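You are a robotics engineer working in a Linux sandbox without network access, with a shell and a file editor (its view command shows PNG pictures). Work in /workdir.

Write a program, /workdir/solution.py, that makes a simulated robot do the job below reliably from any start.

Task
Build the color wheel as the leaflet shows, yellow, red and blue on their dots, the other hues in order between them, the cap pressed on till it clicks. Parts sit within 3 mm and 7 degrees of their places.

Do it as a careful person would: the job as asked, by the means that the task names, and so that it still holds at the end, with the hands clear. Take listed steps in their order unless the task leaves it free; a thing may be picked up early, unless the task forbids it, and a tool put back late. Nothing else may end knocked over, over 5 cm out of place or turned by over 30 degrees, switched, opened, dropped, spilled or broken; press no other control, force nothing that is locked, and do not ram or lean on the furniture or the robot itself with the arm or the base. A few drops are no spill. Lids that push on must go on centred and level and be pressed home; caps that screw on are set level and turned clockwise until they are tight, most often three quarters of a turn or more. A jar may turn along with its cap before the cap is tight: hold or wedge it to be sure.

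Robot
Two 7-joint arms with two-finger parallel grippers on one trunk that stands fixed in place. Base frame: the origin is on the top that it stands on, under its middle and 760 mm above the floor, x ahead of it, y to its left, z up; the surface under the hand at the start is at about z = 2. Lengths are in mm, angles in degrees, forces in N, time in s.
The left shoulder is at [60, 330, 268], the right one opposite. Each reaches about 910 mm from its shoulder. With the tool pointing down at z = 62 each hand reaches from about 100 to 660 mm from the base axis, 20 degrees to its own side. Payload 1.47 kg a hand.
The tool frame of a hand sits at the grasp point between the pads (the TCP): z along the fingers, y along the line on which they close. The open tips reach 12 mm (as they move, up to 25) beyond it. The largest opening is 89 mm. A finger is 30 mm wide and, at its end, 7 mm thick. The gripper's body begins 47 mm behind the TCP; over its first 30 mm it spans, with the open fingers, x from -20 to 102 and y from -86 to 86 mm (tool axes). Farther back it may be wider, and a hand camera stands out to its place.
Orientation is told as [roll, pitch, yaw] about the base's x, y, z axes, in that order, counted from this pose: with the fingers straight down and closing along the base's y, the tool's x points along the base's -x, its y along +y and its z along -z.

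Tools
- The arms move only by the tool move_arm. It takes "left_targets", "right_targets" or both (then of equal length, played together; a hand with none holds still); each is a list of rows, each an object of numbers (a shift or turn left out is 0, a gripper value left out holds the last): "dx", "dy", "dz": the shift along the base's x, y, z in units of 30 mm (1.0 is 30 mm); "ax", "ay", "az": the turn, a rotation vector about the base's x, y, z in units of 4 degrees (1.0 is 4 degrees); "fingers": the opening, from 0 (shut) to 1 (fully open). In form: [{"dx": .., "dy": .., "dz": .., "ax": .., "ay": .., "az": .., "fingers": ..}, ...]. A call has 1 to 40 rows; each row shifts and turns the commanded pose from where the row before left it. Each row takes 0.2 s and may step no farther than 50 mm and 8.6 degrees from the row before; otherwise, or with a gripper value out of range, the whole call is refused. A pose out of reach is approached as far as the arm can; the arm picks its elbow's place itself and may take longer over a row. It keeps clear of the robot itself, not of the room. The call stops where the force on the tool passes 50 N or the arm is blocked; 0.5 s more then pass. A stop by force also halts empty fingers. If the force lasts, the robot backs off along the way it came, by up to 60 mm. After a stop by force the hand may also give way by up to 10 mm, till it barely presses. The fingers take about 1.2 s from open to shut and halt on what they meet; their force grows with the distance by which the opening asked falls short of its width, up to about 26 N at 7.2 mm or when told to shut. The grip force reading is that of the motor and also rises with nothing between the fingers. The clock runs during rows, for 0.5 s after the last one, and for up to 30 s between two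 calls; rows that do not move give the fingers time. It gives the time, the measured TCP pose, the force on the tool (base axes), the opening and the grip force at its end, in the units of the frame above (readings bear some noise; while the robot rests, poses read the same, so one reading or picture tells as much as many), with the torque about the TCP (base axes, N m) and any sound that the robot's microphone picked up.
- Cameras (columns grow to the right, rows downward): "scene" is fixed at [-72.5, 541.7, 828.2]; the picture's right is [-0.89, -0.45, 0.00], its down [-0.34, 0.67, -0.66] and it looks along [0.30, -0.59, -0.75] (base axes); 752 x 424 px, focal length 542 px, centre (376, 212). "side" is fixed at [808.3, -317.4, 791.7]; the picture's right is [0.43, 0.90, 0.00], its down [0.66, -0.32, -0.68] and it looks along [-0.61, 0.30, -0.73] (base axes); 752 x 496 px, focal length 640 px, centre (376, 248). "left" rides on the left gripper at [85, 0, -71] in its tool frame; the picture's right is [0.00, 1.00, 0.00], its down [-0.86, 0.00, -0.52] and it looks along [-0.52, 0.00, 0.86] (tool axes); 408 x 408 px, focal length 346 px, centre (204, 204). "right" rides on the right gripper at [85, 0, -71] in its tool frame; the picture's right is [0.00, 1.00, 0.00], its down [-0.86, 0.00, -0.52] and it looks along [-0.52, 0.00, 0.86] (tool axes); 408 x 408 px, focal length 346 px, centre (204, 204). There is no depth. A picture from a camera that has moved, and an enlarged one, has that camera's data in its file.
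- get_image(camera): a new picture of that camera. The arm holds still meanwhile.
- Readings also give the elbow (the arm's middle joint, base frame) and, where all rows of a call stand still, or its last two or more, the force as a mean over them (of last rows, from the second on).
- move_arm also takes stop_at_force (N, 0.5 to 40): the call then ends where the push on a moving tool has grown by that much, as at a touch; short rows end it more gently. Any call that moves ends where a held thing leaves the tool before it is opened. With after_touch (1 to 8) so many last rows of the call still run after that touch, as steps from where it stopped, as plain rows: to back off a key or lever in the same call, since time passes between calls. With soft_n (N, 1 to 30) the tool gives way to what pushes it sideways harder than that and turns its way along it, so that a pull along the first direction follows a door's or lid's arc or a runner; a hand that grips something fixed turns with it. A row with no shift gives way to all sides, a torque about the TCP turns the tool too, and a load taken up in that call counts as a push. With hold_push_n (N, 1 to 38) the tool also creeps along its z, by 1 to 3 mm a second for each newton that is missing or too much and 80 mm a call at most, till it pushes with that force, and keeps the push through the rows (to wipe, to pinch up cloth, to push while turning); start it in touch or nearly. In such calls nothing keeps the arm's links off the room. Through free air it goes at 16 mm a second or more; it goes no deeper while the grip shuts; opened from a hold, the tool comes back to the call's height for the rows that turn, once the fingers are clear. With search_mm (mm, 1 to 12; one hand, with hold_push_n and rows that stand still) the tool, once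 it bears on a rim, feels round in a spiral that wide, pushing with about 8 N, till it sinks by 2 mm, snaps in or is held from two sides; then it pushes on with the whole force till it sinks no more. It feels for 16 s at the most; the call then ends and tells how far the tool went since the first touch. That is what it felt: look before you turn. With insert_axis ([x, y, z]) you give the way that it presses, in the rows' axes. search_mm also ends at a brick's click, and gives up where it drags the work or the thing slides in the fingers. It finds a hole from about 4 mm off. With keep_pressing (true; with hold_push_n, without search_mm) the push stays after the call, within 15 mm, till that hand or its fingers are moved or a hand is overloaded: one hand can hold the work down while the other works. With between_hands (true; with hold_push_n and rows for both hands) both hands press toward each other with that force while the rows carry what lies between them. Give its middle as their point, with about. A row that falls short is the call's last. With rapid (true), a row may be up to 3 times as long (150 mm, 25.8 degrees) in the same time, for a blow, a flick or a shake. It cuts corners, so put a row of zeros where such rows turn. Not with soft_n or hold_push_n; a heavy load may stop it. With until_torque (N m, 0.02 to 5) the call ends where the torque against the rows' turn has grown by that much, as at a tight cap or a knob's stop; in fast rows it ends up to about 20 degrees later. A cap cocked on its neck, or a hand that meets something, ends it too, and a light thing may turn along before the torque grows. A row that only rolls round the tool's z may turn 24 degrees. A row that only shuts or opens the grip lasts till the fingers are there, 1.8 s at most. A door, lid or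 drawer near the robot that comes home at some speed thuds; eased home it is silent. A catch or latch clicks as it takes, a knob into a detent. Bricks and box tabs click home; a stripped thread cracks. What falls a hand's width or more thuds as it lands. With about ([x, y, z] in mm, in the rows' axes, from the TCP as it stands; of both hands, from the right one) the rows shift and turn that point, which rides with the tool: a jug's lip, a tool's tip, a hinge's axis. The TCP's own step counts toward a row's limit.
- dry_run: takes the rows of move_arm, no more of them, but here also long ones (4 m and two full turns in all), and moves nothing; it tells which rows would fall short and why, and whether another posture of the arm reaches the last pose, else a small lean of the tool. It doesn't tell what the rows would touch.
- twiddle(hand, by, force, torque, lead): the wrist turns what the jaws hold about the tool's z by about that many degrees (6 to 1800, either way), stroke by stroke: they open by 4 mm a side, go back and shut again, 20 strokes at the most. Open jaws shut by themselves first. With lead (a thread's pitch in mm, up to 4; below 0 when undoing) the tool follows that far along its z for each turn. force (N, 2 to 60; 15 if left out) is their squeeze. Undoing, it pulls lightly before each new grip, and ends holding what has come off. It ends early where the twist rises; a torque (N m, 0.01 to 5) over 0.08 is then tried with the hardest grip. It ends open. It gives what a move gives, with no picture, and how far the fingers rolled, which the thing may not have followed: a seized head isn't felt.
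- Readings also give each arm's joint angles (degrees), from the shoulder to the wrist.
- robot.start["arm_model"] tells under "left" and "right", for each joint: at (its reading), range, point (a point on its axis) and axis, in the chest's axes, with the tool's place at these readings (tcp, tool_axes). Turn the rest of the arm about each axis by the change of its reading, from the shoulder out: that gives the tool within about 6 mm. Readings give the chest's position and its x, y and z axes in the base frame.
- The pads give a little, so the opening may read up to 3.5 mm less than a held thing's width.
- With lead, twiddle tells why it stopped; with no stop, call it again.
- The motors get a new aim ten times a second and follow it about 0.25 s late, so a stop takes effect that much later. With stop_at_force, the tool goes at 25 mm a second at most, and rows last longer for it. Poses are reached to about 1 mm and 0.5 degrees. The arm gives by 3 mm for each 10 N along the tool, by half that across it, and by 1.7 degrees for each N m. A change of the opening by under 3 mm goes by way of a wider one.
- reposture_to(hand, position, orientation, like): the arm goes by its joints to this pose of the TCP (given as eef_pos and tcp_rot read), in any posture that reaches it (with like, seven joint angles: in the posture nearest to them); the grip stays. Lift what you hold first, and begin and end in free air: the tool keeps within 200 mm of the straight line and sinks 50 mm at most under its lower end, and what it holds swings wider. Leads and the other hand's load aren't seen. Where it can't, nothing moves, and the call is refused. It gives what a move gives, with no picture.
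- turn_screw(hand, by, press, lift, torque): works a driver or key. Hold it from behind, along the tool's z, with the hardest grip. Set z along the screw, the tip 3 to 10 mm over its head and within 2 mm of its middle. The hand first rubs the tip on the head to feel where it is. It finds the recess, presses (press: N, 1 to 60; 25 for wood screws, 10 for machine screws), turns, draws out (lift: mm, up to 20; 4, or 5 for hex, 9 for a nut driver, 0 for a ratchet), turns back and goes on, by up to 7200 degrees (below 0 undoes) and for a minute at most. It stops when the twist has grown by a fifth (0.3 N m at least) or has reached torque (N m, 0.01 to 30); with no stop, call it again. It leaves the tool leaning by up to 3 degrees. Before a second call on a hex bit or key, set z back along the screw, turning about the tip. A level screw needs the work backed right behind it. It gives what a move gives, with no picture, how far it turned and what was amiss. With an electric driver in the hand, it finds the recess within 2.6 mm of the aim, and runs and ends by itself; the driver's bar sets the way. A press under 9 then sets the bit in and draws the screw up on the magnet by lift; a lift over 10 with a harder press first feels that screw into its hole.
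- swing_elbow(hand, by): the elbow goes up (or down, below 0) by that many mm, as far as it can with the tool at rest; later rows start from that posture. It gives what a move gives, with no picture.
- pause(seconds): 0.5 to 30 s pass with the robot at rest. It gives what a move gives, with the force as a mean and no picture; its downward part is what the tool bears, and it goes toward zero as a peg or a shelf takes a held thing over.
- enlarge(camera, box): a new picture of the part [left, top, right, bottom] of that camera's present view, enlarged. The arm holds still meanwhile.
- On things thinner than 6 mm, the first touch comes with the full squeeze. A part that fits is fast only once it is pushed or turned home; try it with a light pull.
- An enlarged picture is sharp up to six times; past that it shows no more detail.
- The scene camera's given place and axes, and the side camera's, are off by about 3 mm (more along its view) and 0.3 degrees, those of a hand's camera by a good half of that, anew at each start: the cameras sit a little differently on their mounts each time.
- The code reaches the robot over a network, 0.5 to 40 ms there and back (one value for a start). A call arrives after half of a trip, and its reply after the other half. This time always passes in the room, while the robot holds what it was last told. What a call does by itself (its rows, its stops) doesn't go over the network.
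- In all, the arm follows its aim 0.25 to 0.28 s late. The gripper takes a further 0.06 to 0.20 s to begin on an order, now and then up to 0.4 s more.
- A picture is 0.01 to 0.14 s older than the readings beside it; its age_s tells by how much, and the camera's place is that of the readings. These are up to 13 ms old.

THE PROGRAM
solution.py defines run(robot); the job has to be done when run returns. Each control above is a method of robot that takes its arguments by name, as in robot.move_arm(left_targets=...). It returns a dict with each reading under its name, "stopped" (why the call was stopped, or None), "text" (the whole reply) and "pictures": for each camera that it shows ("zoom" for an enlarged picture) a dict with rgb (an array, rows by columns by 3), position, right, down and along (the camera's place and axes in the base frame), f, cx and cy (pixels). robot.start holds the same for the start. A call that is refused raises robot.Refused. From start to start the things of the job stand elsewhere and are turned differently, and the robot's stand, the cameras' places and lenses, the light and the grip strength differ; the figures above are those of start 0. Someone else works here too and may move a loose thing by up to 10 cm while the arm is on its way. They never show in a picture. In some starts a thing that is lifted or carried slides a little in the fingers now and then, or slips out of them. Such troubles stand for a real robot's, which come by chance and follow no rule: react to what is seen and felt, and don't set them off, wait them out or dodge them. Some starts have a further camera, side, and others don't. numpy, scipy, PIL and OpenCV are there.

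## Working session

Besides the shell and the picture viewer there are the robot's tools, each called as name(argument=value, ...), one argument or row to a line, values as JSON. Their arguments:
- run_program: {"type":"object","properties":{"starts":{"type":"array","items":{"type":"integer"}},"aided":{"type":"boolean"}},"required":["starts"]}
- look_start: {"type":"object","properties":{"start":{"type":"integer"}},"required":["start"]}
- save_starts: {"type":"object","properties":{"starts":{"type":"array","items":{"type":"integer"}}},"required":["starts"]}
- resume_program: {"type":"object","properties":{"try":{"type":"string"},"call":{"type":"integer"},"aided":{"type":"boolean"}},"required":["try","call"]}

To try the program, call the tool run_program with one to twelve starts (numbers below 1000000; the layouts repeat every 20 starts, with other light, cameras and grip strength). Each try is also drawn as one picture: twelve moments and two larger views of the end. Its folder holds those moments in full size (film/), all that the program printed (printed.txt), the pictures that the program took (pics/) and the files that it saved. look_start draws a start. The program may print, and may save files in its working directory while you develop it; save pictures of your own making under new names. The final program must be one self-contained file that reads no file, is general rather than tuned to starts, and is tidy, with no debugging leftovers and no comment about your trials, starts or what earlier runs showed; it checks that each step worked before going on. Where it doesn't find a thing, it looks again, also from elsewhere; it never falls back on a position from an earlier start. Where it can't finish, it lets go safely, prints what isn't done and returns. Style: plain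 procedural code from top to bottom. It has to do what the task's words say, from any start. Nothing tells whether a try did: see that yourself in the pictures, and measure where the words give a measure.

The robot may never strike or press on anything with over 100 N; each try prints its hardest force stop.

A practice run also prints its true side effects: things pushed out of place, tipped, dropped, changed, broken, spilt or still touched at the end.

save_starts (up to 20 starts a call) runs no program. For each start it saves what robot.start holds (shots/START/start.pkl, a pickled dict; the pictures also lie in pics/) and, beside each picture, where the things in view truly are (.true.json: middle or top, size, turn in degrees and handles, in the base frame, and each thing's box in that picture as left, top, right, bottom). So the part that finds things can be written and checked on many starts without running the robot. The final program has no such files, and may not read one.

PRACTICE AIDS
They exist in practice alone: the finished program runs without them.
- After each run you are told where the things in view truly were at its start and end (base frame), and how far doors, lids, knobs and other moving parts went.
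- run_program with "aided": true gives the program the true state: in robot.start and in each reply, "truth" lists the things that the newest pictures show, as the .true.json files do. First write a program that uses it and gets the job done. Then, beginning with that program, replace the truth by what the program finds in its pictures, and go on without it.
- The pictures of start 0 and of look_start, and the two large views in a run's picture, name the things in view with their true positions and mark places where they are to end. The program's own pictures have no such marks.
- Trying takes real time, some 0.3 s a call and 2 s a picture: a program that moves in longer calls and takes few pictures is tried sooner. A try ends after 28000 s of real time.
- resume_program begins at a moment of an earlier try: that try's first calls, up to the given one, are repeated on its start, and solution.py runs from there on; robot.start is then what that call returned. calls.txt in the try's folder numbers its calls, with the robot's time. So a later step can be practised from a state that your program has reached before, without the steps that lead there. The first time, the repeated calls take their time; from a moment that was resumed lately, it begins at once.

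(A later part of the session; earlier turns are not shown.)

```bash
cd /workdir; cat src/p2_vision.py src/p3_find.py
```

```text
# ---------------------------------------------------------------- fitting shapes to pictures

TABLE, TRAY_TOP = 1.8, 10.0
MOUNT, GAIN = {}, {}


def camera_given(picture):
    u, _, v = np.linalg.svd(np.array([picture['right'], picture['down'], picture['along']], float).T)
    return frame(u @ v, picture['position'])


def make_view(picture, hand, tool, width):
    """A hand camera's picture, with the fingers that hide part of it."""
    fingers = [box((-half, half), (s * (width / 2 - .3), s * (width / 2 + out)), (-60, fingertip(width) - back))
               for s in (-1, 1) for half, out, back in ((15.5, 7.5, 0), (10, 13.5, 12.5), (15, 52, 38))]
    view = {'rgb': cv2.GaussianBlur((picture['rgb'] * GAIN[hand] / 255).astype(np.float32), (0, 0), .7), 'hand': hand,
            'tool': tool, 'f': picture['f'], 'centre': np.array([picture['cx'], picture['cy']]) - .5,
            'fingers': [moved_faces(tool, faces(f)) for f in fingers]}
    size = view['rgb'].shape[1::-1]
    grid = np.stack(np.meshgrid(*[(np.arange(68) + .5) * n / 68 - .5 for n in size]), -1).reshape(-1, 2)
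    hidden = crosses(np.tile(camera(view)[:3, 3], (len(grid), 1)), 300 * rays(view, grid), view['fingers'])
    view['clear'] = cv2.resize(1 - hidden.reshape(68, 68).astype(np.float32), size)
    return view


def fingertip(width):
    """How far the tips reach beyond the tool's point at this opening."""
    return np.interp(width, (0, 30, 50, 70, 89), (25, 25, 23, 19, 12))


def moved_faces(pose, planes):
    normals = planes[:, :3] @ pose[:3, :3].T
    return np.c_[normals, planes[:, 3] - normals @ pose[:3, 3]]


def camera(view):
    return view['tool'] @ MOUNT[view['hand']]


def project(view, points):
    """Pixels and depths of points."""
    local = place(inverse(camera(view)), points)
    depth = np.maximum(local[..., 2], 1e-3)
    return view['centre'] + view['f'] * local[..., :2] / depth[..., None], depth


def rays(view, pixels):
    flat = (np.asarray(pixels, float) - view['centre']) / view['f']
    return np.concatenate([flat, np.ones(flat.shape[:-1] + (1,))], -1) @ camera(view)[:3, :3].T


def in_picture(view, pixels, margin=0):
    return ((pixels >= margin) & (pixels <= np.array(view['rgb'].shape[1::-1]) - 1 - margin)).all(-1)


def pick(image, pixels):
    """The image's values at a two-dimensional array of pixels."""
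    return cv2.remap(image, pixels.astype(np.float32), None, cv2.INTER_LINEAR, borderMode=cv2.BORDER_REPLICATE)


def crosses(starts, steps, solids):
    """Which of the segments pass through one of the solids, given by their faces."""
    hit = np.zeros(len(starts), bool)
    for planes in solids:
        height, rate = starts @ planes[:, :3].T + planes[:, 3], steps @ planes[:, :3].T
        at = -height / np.where(rate == 0, 1e-12, rate)
        hit |= np.where(rate < 0, at, 0).max(1, initial=0) < np.where(rate >= 0, at, 1).min(1, initial=1)
    return hit


def likeness(paint, rgb):
    """From 0 to 1: how well colors match a paint's hue and saturation. Glare pales them, towards yellow, cyan or magenta."""
    hue, saturation, value = cv2.split(cv2.cvtColor(rgb, cv2.COLOR_RGB2HSV))
    glare = np.clip((value - .7) / .2, 0, 1)
    drift = glare * float(15 * np.sin(np.radians(3 * paint.hue)))
    off = np.abs((hue - drift - paint.hue + 180) % 360 - 180) - np.abs(drift)
    return (np.clip(2 - 1.5 * off / paint.spread, 0, 1) * np.clip((saturation - paint.least * (1 - glare / 2)) / .1 + .5, 0, 1)
            * np.clip((paint.most - saturation) / .1 + .5, 0, 1))


def visible_edges(view, form, pose, others=()):
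    """The edge samples that a view shows: points, pieces of edge, outward directions, and which are outline."""
    point, piece, a, b = form['edges'].transpose(1, 0, 2)
    eye = camera(view)[:3, 3]
    back = place(inverse(pose), [eye]) - point
    front_a, front_b = (a * back).sum(1) > 0, (b * back).sum(1) > 0
    contour = front_a != front_b
    keep = contour | (front_a & front_b & form['sharp'])
    keep &= in_picture(view, project(view, place(pose, point))[0], 4)
    point, piece, back, contour = point[keep], piece[keep], back[keep], contour[keep]
    outward = unit(np.cross(piece, back))
    outward *= np.where((outward * (a + b)[keep]).sum(1) < 0, -1, 1)[:, None]
    beside = point + .3 * outward * contour[:, None] + .3 * unit(back)
    world = place(pose, point)
    keep = ~crosses(beside, back, form['faces']) & ~crosses(world, eye - world, view['fingers'] + list(others))
    outline = contour & ~crosses(beside, -back, form['faces'])
    return world[keep], piece[keep] @ pose[:3, :3].T, outward[keep] @ pose[:3, :3].T, outline[keep]


def color_steps(image, lines, lag):
    """How much the color changes over a lag to either side of each pixel of some lines, for the brightness of that line."""
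    before, after = pick(image, lines - lag), pick(image, lines + lag)
    change = after - before
    change -= .55 * change.mean(2, keepdims=True)
    return np.linalg.norm(change, axis=2) / ((before + after).mean((1, 2))[:, None] + .08)


def match_edges(view, form, pose, paint, reach, others=()):
    """Looks across each visible edge, up to reach mm, for the nearest clear step in color that runs the same way.

    Gives the points, their outward directions, the mm that they are off, the step's strength from 0 to 1,
    the length of edge that each stands for, and the size of a pixel there."""
    point, piece, outward, outline = visible_edges(view, form, pose, others)
    if len(point) == 0:
        return None
    pixel, depth = project(view, point)
    grain = depth / view['f']
    span = np.maximum(reach, 2 * grain)
    steps = np.linspace(-1.5, 1.5, 37)
    across = project(view, point + outward)[0] - pixel
    line = pixel[:, None] + (span[:, None] * steps)[..., None] * across[:, None]
    lag = (np.maximum(grain, span / 12)[:, None] * across)[:, None]
    step, along = (color_steps(view['rgb'], line, way) for way in (lag, lag[..., ::-1] * (1, -1)))
    gate = np.clip(2 - 2.5 * along / (step + 1e-6), 0, 1)
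    if paint:
        paint = paint._replace(spread=1.7 * paint.spread, least=paint.least - .05, most=paint.most + .05)
        inside, outside = pick(view['rgb'], line - 2 * lag), pick(view['rgb'], line + 2 * lag)
        tint = np.linalg.norm(unit(outside + .01) - unit(inside + .01), axis=2)
        lighter = np.log((inside.mean(2) + .01) / (outside.mean(2) + .01))
        unlike = np.max([1.05 - likeness(paint, outside), tint / .08 - 1, paint.shade * lighter / .1], 0)
        gate *= likeness(paint, inside) * np.where(outline[:, None], np.clip(unlike, .25 * (paint.shade > 0), 1), .5)
    peak = (step >= np.roll(step, 1, 1)) & (step > np.roll(step, -1, 1)) & (np.abs(steps) < 1.4)
    strength = gate * step / (step + .03) * peak
    best, rows = (strength * np.sqrt(step) * np.exp(-steps ** 2)).argmax(1), np.arange(len(point))
    left, middle, right = step[rows, best - 1], step[rows, best], step[rows, (best + 1) % 37]
    off = span * (steps[best] + np.clip((left - right) / (2 * (left + right - 2 * middle) - 1e-9), -1, 1) / 12)
    length = np.linalg.norm(np.cross(piece, unit(camera(view)[:3, 3] - point)), axis=1) * np.where(outline, 1, .5)
    return point, outward, off, strength[rows, best], length, grain


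def edge_weights(match, reach):
    _, _, off, strength, length, grain = match
    noise = np.hypot(.15, .4 * grain)
    return strength * length / 6 / noise ** 2 / (1 + (off / np.maximum(reach / 2, 1.5 * noise)) ** 2) ** 2


def slopes(match, axes):
    """How far each edge moves outward per mm along and per degree about the axes."""
    point, outward = match[:2]
    return np.c_[outward @ axes[:3, :3], np.radians(np.cross(point - axes[:3, 3], outward)) @ axes[:3, :3]]


def fit(views, form, pose, paint, play, reaches=(4, 3, 2, 1.5, 1, .7, .7), others=(), axes=None):
    """Moves a shape till its edges meet those in the views. play: how far it may be off, along and about the axes.

    Gives the pose and the share of its visible edges that the views bear out."""
    axes = pose if axes is None else axes
    stiffness, moved, local = np.diag(1 / np.array(play, float) ** 2), np.zeros(6), inverse(axes) @ pose
    share = 0
    for reach in reaches:
        normal, pull, found, total = stiffness.copy(), -stiffness @ moved, 0, 1e-9
        for view in views:
            match = match_edges(view, form, pose, paint, reach, others)
            if match:
                _, _, off, strength, length, grain = match
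                slope = slopes(match, axes @ shift(*moved[:3]))
                weighted = slope.T * edge_weights(match, reach)
                normal, pull = normal + weighted @ slope, pull + weighted @ off
                found += (length * np.minimum(1, 1.5 * strength) * np.exp(-(off / np.hypot(.6, grain)) ** 2)).sum()
                total += length.sum()
        step = np.linalg.solve(normal, pull)
        moved = twist(shift(*(moved[:3] + step[:3])) @ turn(*step[3:]) @ turn(*moved[3:]))
        pose, share = axes @ untwist(moved) @ local, found / total
    return pose, share


def support(views, part, pose, others=()):
    """The share of a part's edges that the views bear out at a pose."""
    return fit(views, part['shape'], pose, part['paint'], [.01] * 6, (1,), others)[1]


def calibrate(views, pose):
    """Fits the base and the small errors of both cameras' mounts together."""
    stiffness = np.diag(1 / np.r_[[20, 20, 1, 2, 2, 20], np.tile([2, 2, 2, .15, .15, .15], 2)] ** 2)
    moved, blocks = np.r_[0, 0, pose[2, 3] - TABLE, np.zeros(15)], {'left': slice(6, 12), 'right': slice(12, 18)}
    for reach in (5, 4, 3, 3, 2, 2, 1.5, 1, 1, .7, .7):
        normal, pull = stiffness.copy(), -stiffness @ moved
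        for view in views:
            match = match_edges(view, BASE, pose, None, reach)
            if match:
                slope = np.zeros((len(match[0]), 18))
                slope[:, :6], slope[:, blocks[view['hand']]] = slopes(match, pose), -slopes(match, camera(view))
                weighted = .15 * slope.T * edge_weights(match, reach)
                normal, pull = normal + weighted @ slope, pull + weighted @ match[2]
        step = np.linalg.solve(normal, pull)
        moved, pose = moved + step, pose @ untwist(step[:6])
        for hand, block in blocks.items():
            MOUNT[hand] = MOUNT[hand] @ untwist(step[block])
    return pose


def balance(views, pose):
    """Takes each camera's color cast out of the views and of all later ones, by the wood of the base at this pose."""
    spots = place(pose, np.c_[circle(OUTER, 12), np.full(12, FLOOR)])
    for hand in GAIN:
        own = [view for view in views if view['hand'] == hand]
        colors = [color for view in own for spot, color in zip(spots, pick(view['rgb'], project(view, spots[None])[0])[0])
                  if sees(view, spot, 5) and color.max() < .85]
        if len(colors) > 8:
            GAIN[hand] = np.clip(WOOD / np.median(colors / np.mean(colors, 1, keepdims=True), 0), .82, 1.2)
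        for view in own:
            view['rgb'] *= GAIN[hand]


# ---------------------------------------------------------------- finding things

NEAR, FAR, SIDE, PLAN = 50, 470, 700, 2.0
LEAFLET_WIDTH = 430


def on_level(view, pixels, z):
    eye, ray = camera(view)[:3, 3], rays(view, pixels)
    return eye + ray * ((z - eye[2]) / np.minimum(ray[..., 2:], -1e-3))


def sees(view, point, radius):
    """Whether a level disc lies in the picture and clear of the fingers."""
    pixels = project(view, point + np.c_[circle(radius, 8), np.zeros(8)])[0]
    return in_picture(view, pixels, 2).all() and pick(view['clear'], pixels[None]).min() > .5


def level_grid(z):
    return np.stack(np.meshgrid(np.arange(NEAR, FAR, PLAN), np.arange(-SIDE, SIDE, PLAN), z, indexing='ij'), -1)[:, :, 0]


def top_view(views, grid, images=None):
    """The mean of the views, or of other images of the same, on a grid of points; and where any of them sees it."""
    total, count = np.zeros(grid.shape[:2] + (3,)), np.full(grid.shape[:2] + (1,), 1e-3)
    for view, image in zip(views, images or [view['rgb'] for view in views]):
        pixels = project(view, grid)[0]
        seen = (in_picture(view, pixels, 2) * pick(view['clear'], pixels))[..., None]
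        total, count = total + seen * pick(image, pixels), count + seen
    return (total / count).astype(np.float32), count[..., 0] > .5


def shade_steps(colors, axis, length):
    """The step in color along one axis of a top view, averaged over so many mm along the other."""
    shade, cells = np.log(colors + .05), int(length / PLAN)
    return cv2.blur(np.roll(shade, -2, axis) - np.roll(shade, 2, axis), (1, cells) if axis else (cells, 1))


def find_leaflet(views):
    """The middle of the leaflet's bright foot."""
    grid = level_grid(TABLE)
    colors, seen = top_view(views, grid)
    usable = (cv2.erode(seen.astype(np.uint8), np.ones((7, 1), np.uint8), borderValue=0) > 0) & (grid[..., 0] > 300)
    rise = np.clip(shade_steps(colors, 0, 20).mean(2), -.5, 1) * usable
    return grid.reshape(-1, 3)[cv2.blur(rise, (int(LEAFLET_WIDTH / PLAN), 3)).argmax()]


def find_trays(views, foot):
    """The poses of the two trays before the leaflet, as far as they are found."""
    half_x, half_y = (TRAY['corners'].max(0)[:2] / PLAN).astype(int)
    scores, spots, yaws = [], [], (0, -4, 4, -8, 8)
    for yaw in yaws:
        grid = place(turn(z=yaw), level_grid(TRAY_TOP) - (250, 0, 0)) + (250, 0, 0)
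        colors, seen = top_view(views, grid)
        score = -8 * cv2.blur(np.minimum(np.abs(cv2.Laplacian(np.log(colors.mean(2) + .05), -1)), .1), (2 * half_y - 8, 2 * half_x - 8))
        for axis, half, other in ((0, half_x, half_y), (1, half_y, half_x)):
            step = shade_steps(colors, axis, 2 * other * PLAN)
            step = np.sqrt(np.linalg.norm(step - .7 * step.mean(2, keepdims=True), axis=2))
            score += np.roll(step, half, axis) + np.roll(step, -half, axis)
        whole = cv2.erode(seen.astype(np.uint8), np.ones((2 * half_x + 7, 2 * half_y + 7), np.uint8), borderValue=0)
        scores.append(np.where((whole > 0) & (grid[..., 0] < foot - 90), score, -np.inf))
        spots.append(grid)
    scores, spots, trays = np.array(scores), np.array(spots), []
    for _ in range(2):
        best = np.unravel_index(scores.argmax(), scores.shape)
        pose, share = fit(views, TRAY, shift(*spots[best]) @ turn(z=yaws[best[0]]), None, (15, 15, .01, .001, .001, 3), (6, 4, 3, 2, 1.5))
        trays += [pose] if share > .35 else []
        scores[np.abs(spots[..., 1] - pose[1, 3]) < 300] = -np.inf
    return trays


def find_base(views):
    """The likeliest pose of the base, from its dots or the pieces on them."""
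    grid, yaws = level_grid(RIM), range(0, 360, 4)
    paints = [PAINTS[hue]._replace(spread=1.3 * PAINTS[hue].spread) for hue in ('yellow', 'blue', 'red')]
    painted = [np.dstack([likeness(paint, view['rgb']) for paint in paints]) for view in views]
    maps = cv2.GaussianBlur(top_view(views, grid, painted)[0], (0, 0), 2.5).transpose(2, 0, 1) + .1
    scores = np.array([np.prod([np.roll(one, -np.round(r * way / PLAN).astype(int), (0, 1))
                                for one, way in zip(maps, circle(1, 3, yaw)) for r in (INNER, OUTER)], 0) for yaw in yaws])
    found = []
    for _ in range(4):
        k, i, j = np.unravel_index(scores.argmax(), scores.shape)
        scores[:, np.linalg.norm(grid - grid[i, j], axis=2) < 60] = 0
        found.append(fit([view for view in views if sees(view, grid[i, j], 25)], BASE,
                         shift(*grid[i, j, :2], TABLE) @ turn(z=yaws[k]), None, (20, 20, 2, 1, 1, 10), (8, 6, 5, 4, 3, 2, 2, 1.5)))
    return max(found, key=lambda one: one[1])[0]


def disc(across):
    return cv2.getStructuringElement(cv2.MORPH_ELLIPSE, (int(across / 2) * 2 + 1,) * 2)


def pixel_size(view):
    return np.linalg.norm(on_level(view, view['centre'], 18) - camera(view)[:3, 3]) / view['f']


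def presence(view, paint):
    """From 0 to 1 for each pixel: how much it looks like the paint."""
    like = likeness(paint, view['rgb']) * view['clear']
    if not paint.shade:
        return like
    brush = disc(36 / pixel_size(view))
    if paint.shade > 0:
        light = np.log(view['rgb'].min(2) + .02)
        ring = brush - cv2.erode(brush, disc(3), borderValue=0)
        contrast = cv2.morphologyEx(light, cv2.MORPH_OPEN, disc(7 / pixel_size(view))) - cv2.dilate(light, ring)
        return like * np.clip(contrast / .25, 0, 1)
    light = np.log(view['rgb'].max(2) + .02)
    return like * np.clip((cv2.morphologyEx(light, cv2.MORPH_CLOSE, brush) - light) / .2 - .75, 0, 1)


def blobs(view, part):
    """Patches of about the part's size and color: where each lies, its outline, and whether it is cut off."""
    least, most, thin = {'center': (700, 4200, 12), 'pointer': (300, 1800, 3)}.get(part['kind'], (350, 2000, 10))
    mask = (presence(view, part['paint']) > .5).astype(np.uint8)
    brush = disc(thin / pixel_size(view))
    mask = cv2.morphologyEx(mask, cv2.MORPH_CLOSE, np.ones((3, 3), np.uint8))
    mask &= cv2.dilate(cv2.morphologyEx(mask, cv2.MORPH_OPEN, brush), brush)
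    border = cv2.erode((view['clear'] > .5).astype(np.uint8), np.ones((5, 5), np.uint8), borderValue=0) == 0
    found = []
    for contour in cv2.findContours(mask, cv2.RETR_EXTERNAL, cv2.CHAIN_APPROX_NONE)[0]:
        outline, moments = contour[:, 0], cv2.moments(contour)
        if moments['m00'] > 8:
            point = on_level(view, np.array([moments['m10'], moments['m01']]) / moments['m00'], 18)
            area = moments['m00'] * (project(view, [point])[1][0] / view['f']) ** 2
            if least < area < most and NEAR < point[0] < FAR and abs(point[1]) < SIDE:
                found.append({'view': view, 'point': point, 'outline': outline,
                              'cut': border[outline[:, 1], outline[:, 0]].any()})
    return found


def attitudes():
    """Ways in which a part may lie, in classes from flat to upside down."""
    classes = [[(0, 0)], [(t, a) for t in (13, 26, 40) for a in range(0, 360, 30)],
               [(t, a) for t in (65, 90) for a in range(0, 360, 30)],
               [(t, a) for t in (115, 140) for a in range(0, 360, 30)] + [(180, 0)]]
    return [(Rotation.from_euler('z', [[yaw] for yaw in range(0, 360, 8) for _ in tilts], degrees=True)
             * Rotation.from_euler('zxz', [(-a, t, a) for t, a in tilts] * 45, degrees=True)).as_matrix()
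            for tilts in classes]


ATTITUDES = attitudes()


def guesses_from(group, form):
    """For each class of attitude, the poses whose outlines best touch those of the blobs."""
    normals, offsets = [], []
    for blob in group:
        view, ways = blob['view'], circle(1, 20)
        ends = blob['outline'][(blob['outline'] @ ways.T).argmax(0)] + .5 * ways
        normal = unit(np.cross(rays(view, ends + ways[:, ::-1] * (-1, 1)), rays(view, ends)))
        normals.append(normal)
        offsets.append(normal @ camera(view)[:3, 3])
    normals, offsets = np.concatenate(normals + [[(0, 0, -1)]]), np.concatenate(offsets + [[-6]])
    weights = np.r_[np.ones(len(offsets) - 1), .3]
    guesses = []
    for rank, turns in enumerate(ATTITUDES):
        reach = np.concatenate([((normals @ some) @ form['corners'].T).max(2) for some in np.array_split(turns, 15)])
        origin = np.linalg.lstsq(normals * weights[:, None], ((offsets - reach) * weights).T, rcond=None)[0].T
        miss = (offsets - reach - origin @ normals.T)[:, :-1]
        cost = np.log1p(((miss - np.clip(np.median(miss, 1, keepdims=True), -1, 1)) / 1.5) ** 2).mean(1)
        for _ in range(2 if rank < 2 else 1):
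            best = cost.argmin()
            guesses.append((cost[best] + .04 * rank, frame(turns[best], origin[best])))
            cost = np.where((turns * turns[best]).sum((1, 2)) > 2.5, 9, cost)
    return sorted(guesses, key=lambda guess: guess[0])


def middle(part, pose=None):
    return place(part['pose'] if pose is None else pose, [(0, 0, part['shape']['corners'][:, 2].max() / 2)])[0]


def lowest(part, pose):
    return place(pose, part['shape']['corners'])[:, 2].min()


def settle(views, part, guess, reaches=(3, 2, 1.5, 1, .7, .7), others=()):
    """Fits a part at rest; one that is nearly level is taken to lie flat."""
    flat, play = (15, 15, 5, .2, .2, 20), (15, 15, 5, 10, 10, 20)
    pose, share = fit(views, part['shape'], guess, part['paint'], play, reaches, others, frame(origin=middle(part, guess)))
    start, stages = (pose, reaches[-3:]) if tilt(pose) < 8 else (guess, reaches)
    if tilt(start) < 8:
        level = frame(Rotation.align_vectors([(0, 0, 1)], [start[:3, 2]])[0].as_matrix() @ start[:3, :3], start[:3, 3])
        level, as_good = fit(views, part['shape'], level, part['paint'], flat, stages, others)
        if as_good > share - .03:
            pose, share, play = level, as_good, flat
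    if part['on_pin']:  # Shade spoils these parts' dull colors, so their bare edges count as much.
        pose, bare = fit(views, part['shape'], pose, None, play, reaches[-3:], others, frame(origin=middle(part, pose)))
        share = min((share + bare) / 2, 2 * share)
    return pose, share


def footing(part, pose):
    """The mm by which a part would sink into the table, a tray or the base, and by which it would float above them."""
    corners = place(pose, part['shape']['corners'])[:, None] + box((-3, 3), (-3, 3), (0,))
    ground = WORLD['room'][cell_of(corners)]
    ground[ground > TRAY_TOP + 2] = TABLE
    ground[np.linalg.norm(corners[..., :2] - WORLD['base'][:2, 3], axis=-1) < 88] = TABLE + FLOOR
    depth = ground - corners[..., 2]
    return max(depth.min(1).max(), 0), max(-depth.max(), 0)


def misplacement(part, pose):
    """The mm and the degrees by which a pose is off the part's home."""
    home, period = WORLD['base'] @ part['home'], HANDLES[part['kind']].alike
    off = min((inverse(home) @ one for one in alike(part, pose)), key=tilt)
    yaw = (np.degrees(np.arctan2(off[1, 0], off[0, 0])) + period / 2) % period - period / 2
    return np.linalg.norm(off[:3, 3]), max(tilt(off), abs(yaw) * (period > 15))


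def at_home(part, pose):
    distance, angle = misplacement(part, pose)
    return distance < 2.4 and angle < 5


def rated(part, pose, share):
    """A pose with the share of edges that bear it out, less if the part would hardly lie so."""
    if at_home(part, pose):
        return share + .08, pose
    sunk, afloat = footing(part, pose)
    doubt = .06 * (tilt(pose) > 8) + .04 * (tilt(pose) > 55) + .04 * max(sunk - 1.5, 0) + np.clip(.01 * (afloat - 2), 0, .12)
    return (share - doubt) * (afloat < 70), shift(z=sunk) @ pose


def by_outline(views, part, wanted):
    """Places where blobs show what may be a large part, each with the poses that it may have there."""
    left = [blob for view in views for blob in blobs(view, part) if wanted(blob['point'])]
    while left:
        seed = min(left, key=lambda blob: blob['cut'])
        close = [np.linalg.norm(blob['point'] - seed['point']) < 20 for blob in left]
        group, left = list(itertools.compress(left, close)), [b for b, c in zip(left, close) if not c]
        group = [blob for blob in group if not blob['cut']] or group
        if 3 * len(group) >= len(showing(views, seed['point'])):
            guesses = guesses_from(group, part['shape'])
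            yield seed['point'], [pose for cost, pose in guesses if cost < guesses[0][0] + (1 if part['paint'].shade else .25)]


def by_spot(views, part, wanted):
    """Places where the views agree on a spot of a small round part's color, each with the poses that it may have there."""
    images = [np.dstack([presence(view, part['paint'])] * 3) for view in views]
    grids = np.array([level_grid(z) for z in (10, 17, 24, 33)])
    means = [top_view(views, grid, images)[0][..., 0] ** 2 for grid in grids]
    scores = np.array([cv2.GaussianBlur(mean, (0, 0), 4 / PLAN) - cv2.GaussianBlur(mean, (0, 0), 14 / PLAN) for mean in means])
    scores *= wanted(grids)
    attitudes = [np.eye(4), turn(y=180)] + [turn(z=yaw) @ turn(y=lean) for lean, step in ((40, 60), (90, 30)) for yaw in range(0, 360, step)]
    least = max(.03, .25 * scores.max())
    for _ in range(6):
        if scores.max() > least:
            point = grids.reshape(-1, 3)[scores.argmax()]
            scores[np.linalg.norm(grids[..., :2] - point[:2], axis=-1) < 16] = 0
            yield point, [shift(*point - middle(part, attitude)) @ attitude for attitude in attitudes]


def edge_runs(views, grid):
    """Which way the views' edges run on a grid of points: complex numbers of twice that angle, small for faint edges."""
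    total, count = 0, .5
    for view in views:
        colors, seen = top_view([view], grid, [cv2.GaussianBlur(view['rgb'], (0, 0), .5 / pixel_size(view))])
        slope = (cv2.Scharr(colors, -1, 0, 1) + 1j * cv2.Scharr(colors, -1, 1, 0)) / (32 * PLAN)
        seen = cv2.erode(seen.astype(np.uint8), disc(3))
        total, count = total - seen * (slope ** 2).mean(2) / ((np.abs(slope) ** 2).mean(2) + .005 ** 2), count + seen
    return (total / count).astype(np.complex64)


def by_edges(views, part, wanted):
    """Places where edges run like the level ones of the upright part, in whatever light; each with its pose there."""
    def score(ground, yaw):
        cells = np.round(place(turn(z=yaw), point)[:, :2] / PLAN).astype(int)
        ways = (unit(place(turn(z=yaw), piece))[:, :2] @ (1, -1j)).astype(np.complex64) ** 2
        return sum((np.roll(runs(round((ground + z) / 4)), -cell, (0, 1)) * way).real for cell, way, z in zip(cells, ways, point[:, 2]))

    edges, period = part['shape']['edges'], HANDLES[part['kind']].alike
    edges = edges[(np.abs(edges[:, 1, 2]) < 1e-3) & (edges[:, 2:, 2].max(1) > -.5)]
    point, piece = edges[::len(edges) // 60 + 1, :2].transpose(1, 0, 2)
    painted, seen = top_view(views, level_grid(18), [np.dstack([likeness(part['paint'], view['rgb'])] * 3) for view in views])
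    area = np.ix_(seen.any(1), seen.any(0))
    grid, yaws, grounds = level_grid(0)[area], range(0, period, 4) if period > 15 else [0], (TABLE, TRAY_TOP, 16, 22)
    runs = functools.cache(lambda level: edge_runs(views, grid + (0, 0, 4 * level)))
    gate, peaks = np.clip(2 * cv2.GaussianBlur(painted[area][..., 0], (0, 0), 2), 0, 1) * wanted(grid), []
    for ground in grounds:
        scores = np.array([score(ground, yaw) for yaw in yaws])
        best = scores.max(0) * gate
        peaks += [(best[i, j], shift(*grid[i, j, :2], ground) @ turn(z=yaws[scores[:, i, j].argmax()]))
                  for i, j in np.argwhere((best == maximum_filter(best, 5)) & (best > .3 * max(best.max(), 1)))]
    tried = [rated(part, *fit(showing(views, middle(part, pose)), part['shape'], pose, part['paint'], (15, 15, 5, .2, .2, 20), (3, 2, 1.2)))
             for _, pose in best_first(peaks)[:12 * len(views) + 20]]
    for _, pose in distinct(part, tried)[:4]:
        yield middle(part, pose), [pose]


def showing(views, point):
    return [view for view in views if sees(view, point, 8)]


def best_first(scored):
    return sorted(scored, key=lambda one: -one[0])


def distinct(part, scored):
    """Of scored poses of a part, the best one for each place, the best of all first."""
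    kept = []
    for share, pose in best_first(scored):
        if all(np.linalg.norm(middle(part, pose) - middle(part, other)) > 8 for _, other in kept):
            kept.append((share, pose))
    return kept


def sightings(views, part, near=np.zeros(3), within=np.inf, others=(), enough=.58):
    """Where the part may be in the views, by its color or else by its edges: (how well it fits, pose), the best first."""
    found = []
    for search in (by_spot if part['kind'] in ('collar', 'cap') else by_outline, by_edges):
        if len(views) < 2 or any(share > enough and not taken(part, pose) for share, pose in found):
            break
        for point, guesses in search(views, part, lambda points: np.linalg.norm(points[..., :2] - near[:2], axis=-1) < within):
            some = showing(views, point)
            if len(some) > 1:
                found += best_first(rated(part, *settle(some, part, guess, (4, 3, 2, 1.5, 1), others)) for guess in guesses)[:1]
    return distinct(part, found)
```

```bash
cd /workdir; cat src/p5_table.py; cat src/p0_head.py
```

```text
# ---------------------------------------------------------------- getting to know the table

def slope_beyond(foot):
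    """The heights to keep above for a leaflet that leans back from this x."""
    return np.clip(1.9 * (map_cells()[..., 0] - foot), 0, 290).astype(np.float32)


def views_of(hand, point, distance, radius=None, slants=((0, 10), (20, 31))):
    """Views of a point from different sides, one for each group of slants."""
    views = []
    for some in slants:
        view = look(hand, np.array(point, float), distance, views, radius, some)
        views += [view] if view else []
    return views


def survey(distance=390, xs=(255,), ys=(460, 265, 70)):
    """Views of the whole table."""
    WORLD['views'] = [view for hand in ('right', 'left') for y in ys for x in xs
                      for view in views_of(hand, (x, y * SIDES[hand], TRAY_TOP), distance)]
    return WORLD['views']


def searches():
    """Ever more thorough looks at the table: the last survey, a new one, then spot by spot from where parts lay."""
    yield WORLD['views']
    yield resurvey()
    spots = box((120, 220, 320), range(-550, 600, 100), (TRAY_TOP,))
    for spot in spots[np.linalg.norm(spots - WORLD['picked'], axis=1).argsort()]:
        yield close_views(spot)


def map_room(views):
    """The height map of all but the kit: the leaflet, the trays, and room for the low things round them."""
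    foot, middle_y, _ = find_leaflet(views)
    WORLD['trays'] = find_trays(views, foot)
    x, y = map_cells().transpose(2, 0, 1)
    room = np.maximum(bare_room(), np.where(np.abs(y - middle_y) < LEAFLET_WIDTH / 2 + 25, slope_beyond(foot - 8), slope_beyond(foot + 70)))
    if len(WORLD['trays']) < 2:
        WORLD['room'] = np.maximum(room, CLUTTER)
        return
    corners = [place(tray, TRAY['corners']) for tray in WORLD['trays']]
    ys = np.concatenate(corners)[:, 1]
    for tray in corners:
        stamp(room, tray)
    WORLD['room'] = np.where((x > foot - 8) | (y < ys.min() - 12) | (y > ys.max() + 12), np.maximum(room, CLUTTER), room)


def hiding(without=None):
    """The faces of what may hide an edge of a part, or else of the base."""
    solids = [(part['pose'], planes) for part in WORLD['parts'] for planes in part['shape']['faces']
              if part is not without and part['pose'] is not None]
    if without is not None:
        solids += [(WORLD['base'], planes) for planes in [faces(BASE_BODY)] + BASE['faces']]
    return [moved_faces(pose, planes) for pose, planes in solids]


def set_base(pose):
    """Takes the base to be at this pose, with the parts that are in it."""
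    for part in WORLD['parts']:
        if part['done']:
            part['pose'] = pose @ inverse(WORLD['base']) @ part['pose']
    WORLD['base'] = pose


def study_base(hands, *guesses):
    """Tries one way after another to guess the base's pose. Gives close views of it from the first that holds."""
    for guess in guesses:
        set_base(guess())
        centre = place(WORLD['base'], [(0, 0, RIM)])[0]
        close = [view for hand in hands for view in views_of(hand, centre, 215, None, ((0, 10), (45, 55), (15, 31)))]
        shares = [fit([view], BASE, WORLD['base'], None, (5, 5, 2, .5, .5, 4), (6, 4, 3, 2, 1.5, 1, 1), hiding())[1] for view in close]
        if len(shares) > 1 and np.median(shares) > .62:
            return close
    raise Stuck('the base was not found')


def follow_base(hands):
    """Finds the base anew: where it was, else near there, else anywhere. Gives close views of it."""
    last = WORLD['base']
    close = study_base(hands, lambda: last, lambda: find_base(views_of(hands[0], last[:3, 3], 390)), lambda: find_base(survey()))
    set_base(fit(close, BASE, WORLD['base'], None, (5, 5, .5, .2, .2, 4), (6, 4, 3, 2, 1.5, 1, .7, .7), hiding())[0])
    return close


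def nearest_first(point):
    """The hands, the one that is better placed for a point first."""
    return sorted(SIDES, key=lambda hand: np.linalg.norm(tool(hand)[:2, 3] - point[:2]) - point[1] * SIDES[hand])


def taken(part, pose):
    """Whether another part is known to lie there."""
    return any(other is not part and other['pose'] is not None and np.linalg.norm(middle(other) - middle(part, pose)) < 10
               for other in WORLD['parts'])


def close_up(part):
    """How many mm round a part its close views show."""
    return 95 if part['kind'] == 'pointer' else 65


def close_views(point, radius=None):
    """Two views of a point from near by, with whichever hand gets there."""
    views = []
    for hand in nearest_first(point):
        if len(views) < 2:
            views += views_of(hand, point, 215, radius, ((0, 10), (31, 45)))
    return views


def inspect(part, guess, again=True):
    """Looks closely for a part at and near a pose. Gives how well it fits, its pose and the views."""
    def judged(pose):
        return rated(part, *settle(views, part, pose, others=others))

    def best():
        return max([one for one in found if not taken(part, one[1])], key=lambda one: one[0], default=(0, guess))

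    point, others, home = middle(part, guess), hiding(part), WORLD['base'] @ part['home']
    views = close_views(point, close_up(part))
    found = [judged(pose) for pose in (guess, home) if np.linalg.norm(middle(part, pose) - point) < 45]
    if best()[0] < .8:
        found += sightings(views, part, point, 80, others, .8)
        found.append(judged(shift(z=-footing(part, best()[1])[1]) @ best()[1]))
    share, pose = best()
    if again and share > .25 and np.linalg.norm((middle(part, pose) - point)[:2]) > 20:
        return inspect(part, pose, False)
    return share, pose, views


def likely_poses(views, part, least):
    return [pose for share, pose in sightings(views, part) if share > least and not taken(part, pose)][:3]


def locate(part):
    """Finds a part: where it was last seen, else wherever a search shows it."""
    best = (0, None, []) if part['pose'] is None else inspect(part, part['pose'])
    for views in searches() if best[0] < .65 else ():
        for guess in likely_poses(views, part, .2 if views is WORLD['views'] else .35):
            if best[0] < .65:
                best = max(best, inspect(part, guess), key=lambda one: one[0])
        if best[0] > (.52 if views is WORLD['views'] else .46):
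            break
    if best[0] < .38:
        raise Stuck(f"the {part['name']} was not found")
    _, part['pose'], part['views'] = best


def note_parts(views):
    """Notes where the views show the parts that are still to go in."""
    loose = [part for part in WORLD['parts'] if not part['done']]
    for part in loose:
        part['pose'] = None
    for part in loose:
        part['pose'] = next(iter(likely_poses(views, part, .3)), None)


def resurvey():
    """Looks over the whole table again, for things may have been moved."""
    follow_base(nearest_first(WORLD['base'][:3, 3])[:1])
    note_parts(survey())
    return WORLD['views']


def begin(robot):
    """Maps the table, finds the base and the parts, and corrects the hand cameras."""
    ROBOT.update(link=robot, now=robot.start, arms=robot.start['arm_model'], sounds='',
                 chest=np.array(robot.start['chest position'], float))
    WORLD.update(base=None, parts=kit(), failed=[], picked=np.array([250, 0, 0]), room=np.maximum(bare_room(), slope_beyond(350)))
    for hand in SIDES:
        MOUNT[hand], GAIN[hand] = inverse(tool(hand)) @ camera_given(robot.start['pictures'][hand]), np.ones(3)
        drive(hand, [shift(z=max(0, 350 - tool(hand)[2, 3])) @ tool(hand)], rest=0)
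    map_room(survey())
    close = study_base(SIDES, lambda: find_base(WORLD['views']), lambda: find_base(survey(270, (170, 310), (420, 300, 180, 60))))
    set_base(calibrate(close + WORLD['views'], WORLD['base']))
    balance(close + WORLD['views'], WORLD['base'])
    map_room(WORLD['views'])
    note_parts(WORLD['views'])


"""Builds the color wheel: center pieces, twelve tiles, collar, pointer and cap.

Every part is located by fitting its shape to hand-camera pictures, measured again in the fingers over its
place, lowered by touch and checked once it is let go. Lengths are in mm, angles in degrees, forces in N.
"""
import collections
import functools
import itertools

import cv2
import numpy as np
from scipy.ndimage import maximum_filter
from scipy.spatial import ConvexHull
from scipy.spatial.transform import Rotation


# ---------------------------------------------------------------- frames

def frame(axes=np.eye(3), origin=(0, 0, 0)):
    pose = np.eye(4)
    pose[:3, :3], pose[:3, 3] = axes, origin
    return pose


def shift(x=0, y=0, z=0):
    return frame(origin=(x, y, z))


def turn(x=0, y=0, z=0):
    return frame(Rotation.from_rotvec([x, y, z], degrees=True).as_matrix())


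def inverse(pose):
    return np.linalg.inv(pose)


def place(pose, points):
    """Points given in a frame (or in a stack of frames), as seen from outside it."""
    return np.asarray(points, float) @ np.swapaxes(pose[..., :3, :3], -1, -2) + pose[..., None, :3, 3]


def twist(pose):
    """The shift and the rotation vector of a pose."""
    return np.r_[pose[:3, 3], Rotation.from_matrix(pose[:3, :3]).as_rotvec(degrees=True)]


def untwist(six):
    return shift(*six[:3]) @ turn(*six[3:])


def tilt(pose):
    return np.degrees(np.arccos(np.clip(pose[..., 2, 2], -1, 1)))


def unit(vectors):
    return vectors / (np.linalg.norm(vectors, axis=-1, keepdims=True) + 1e-12)
```

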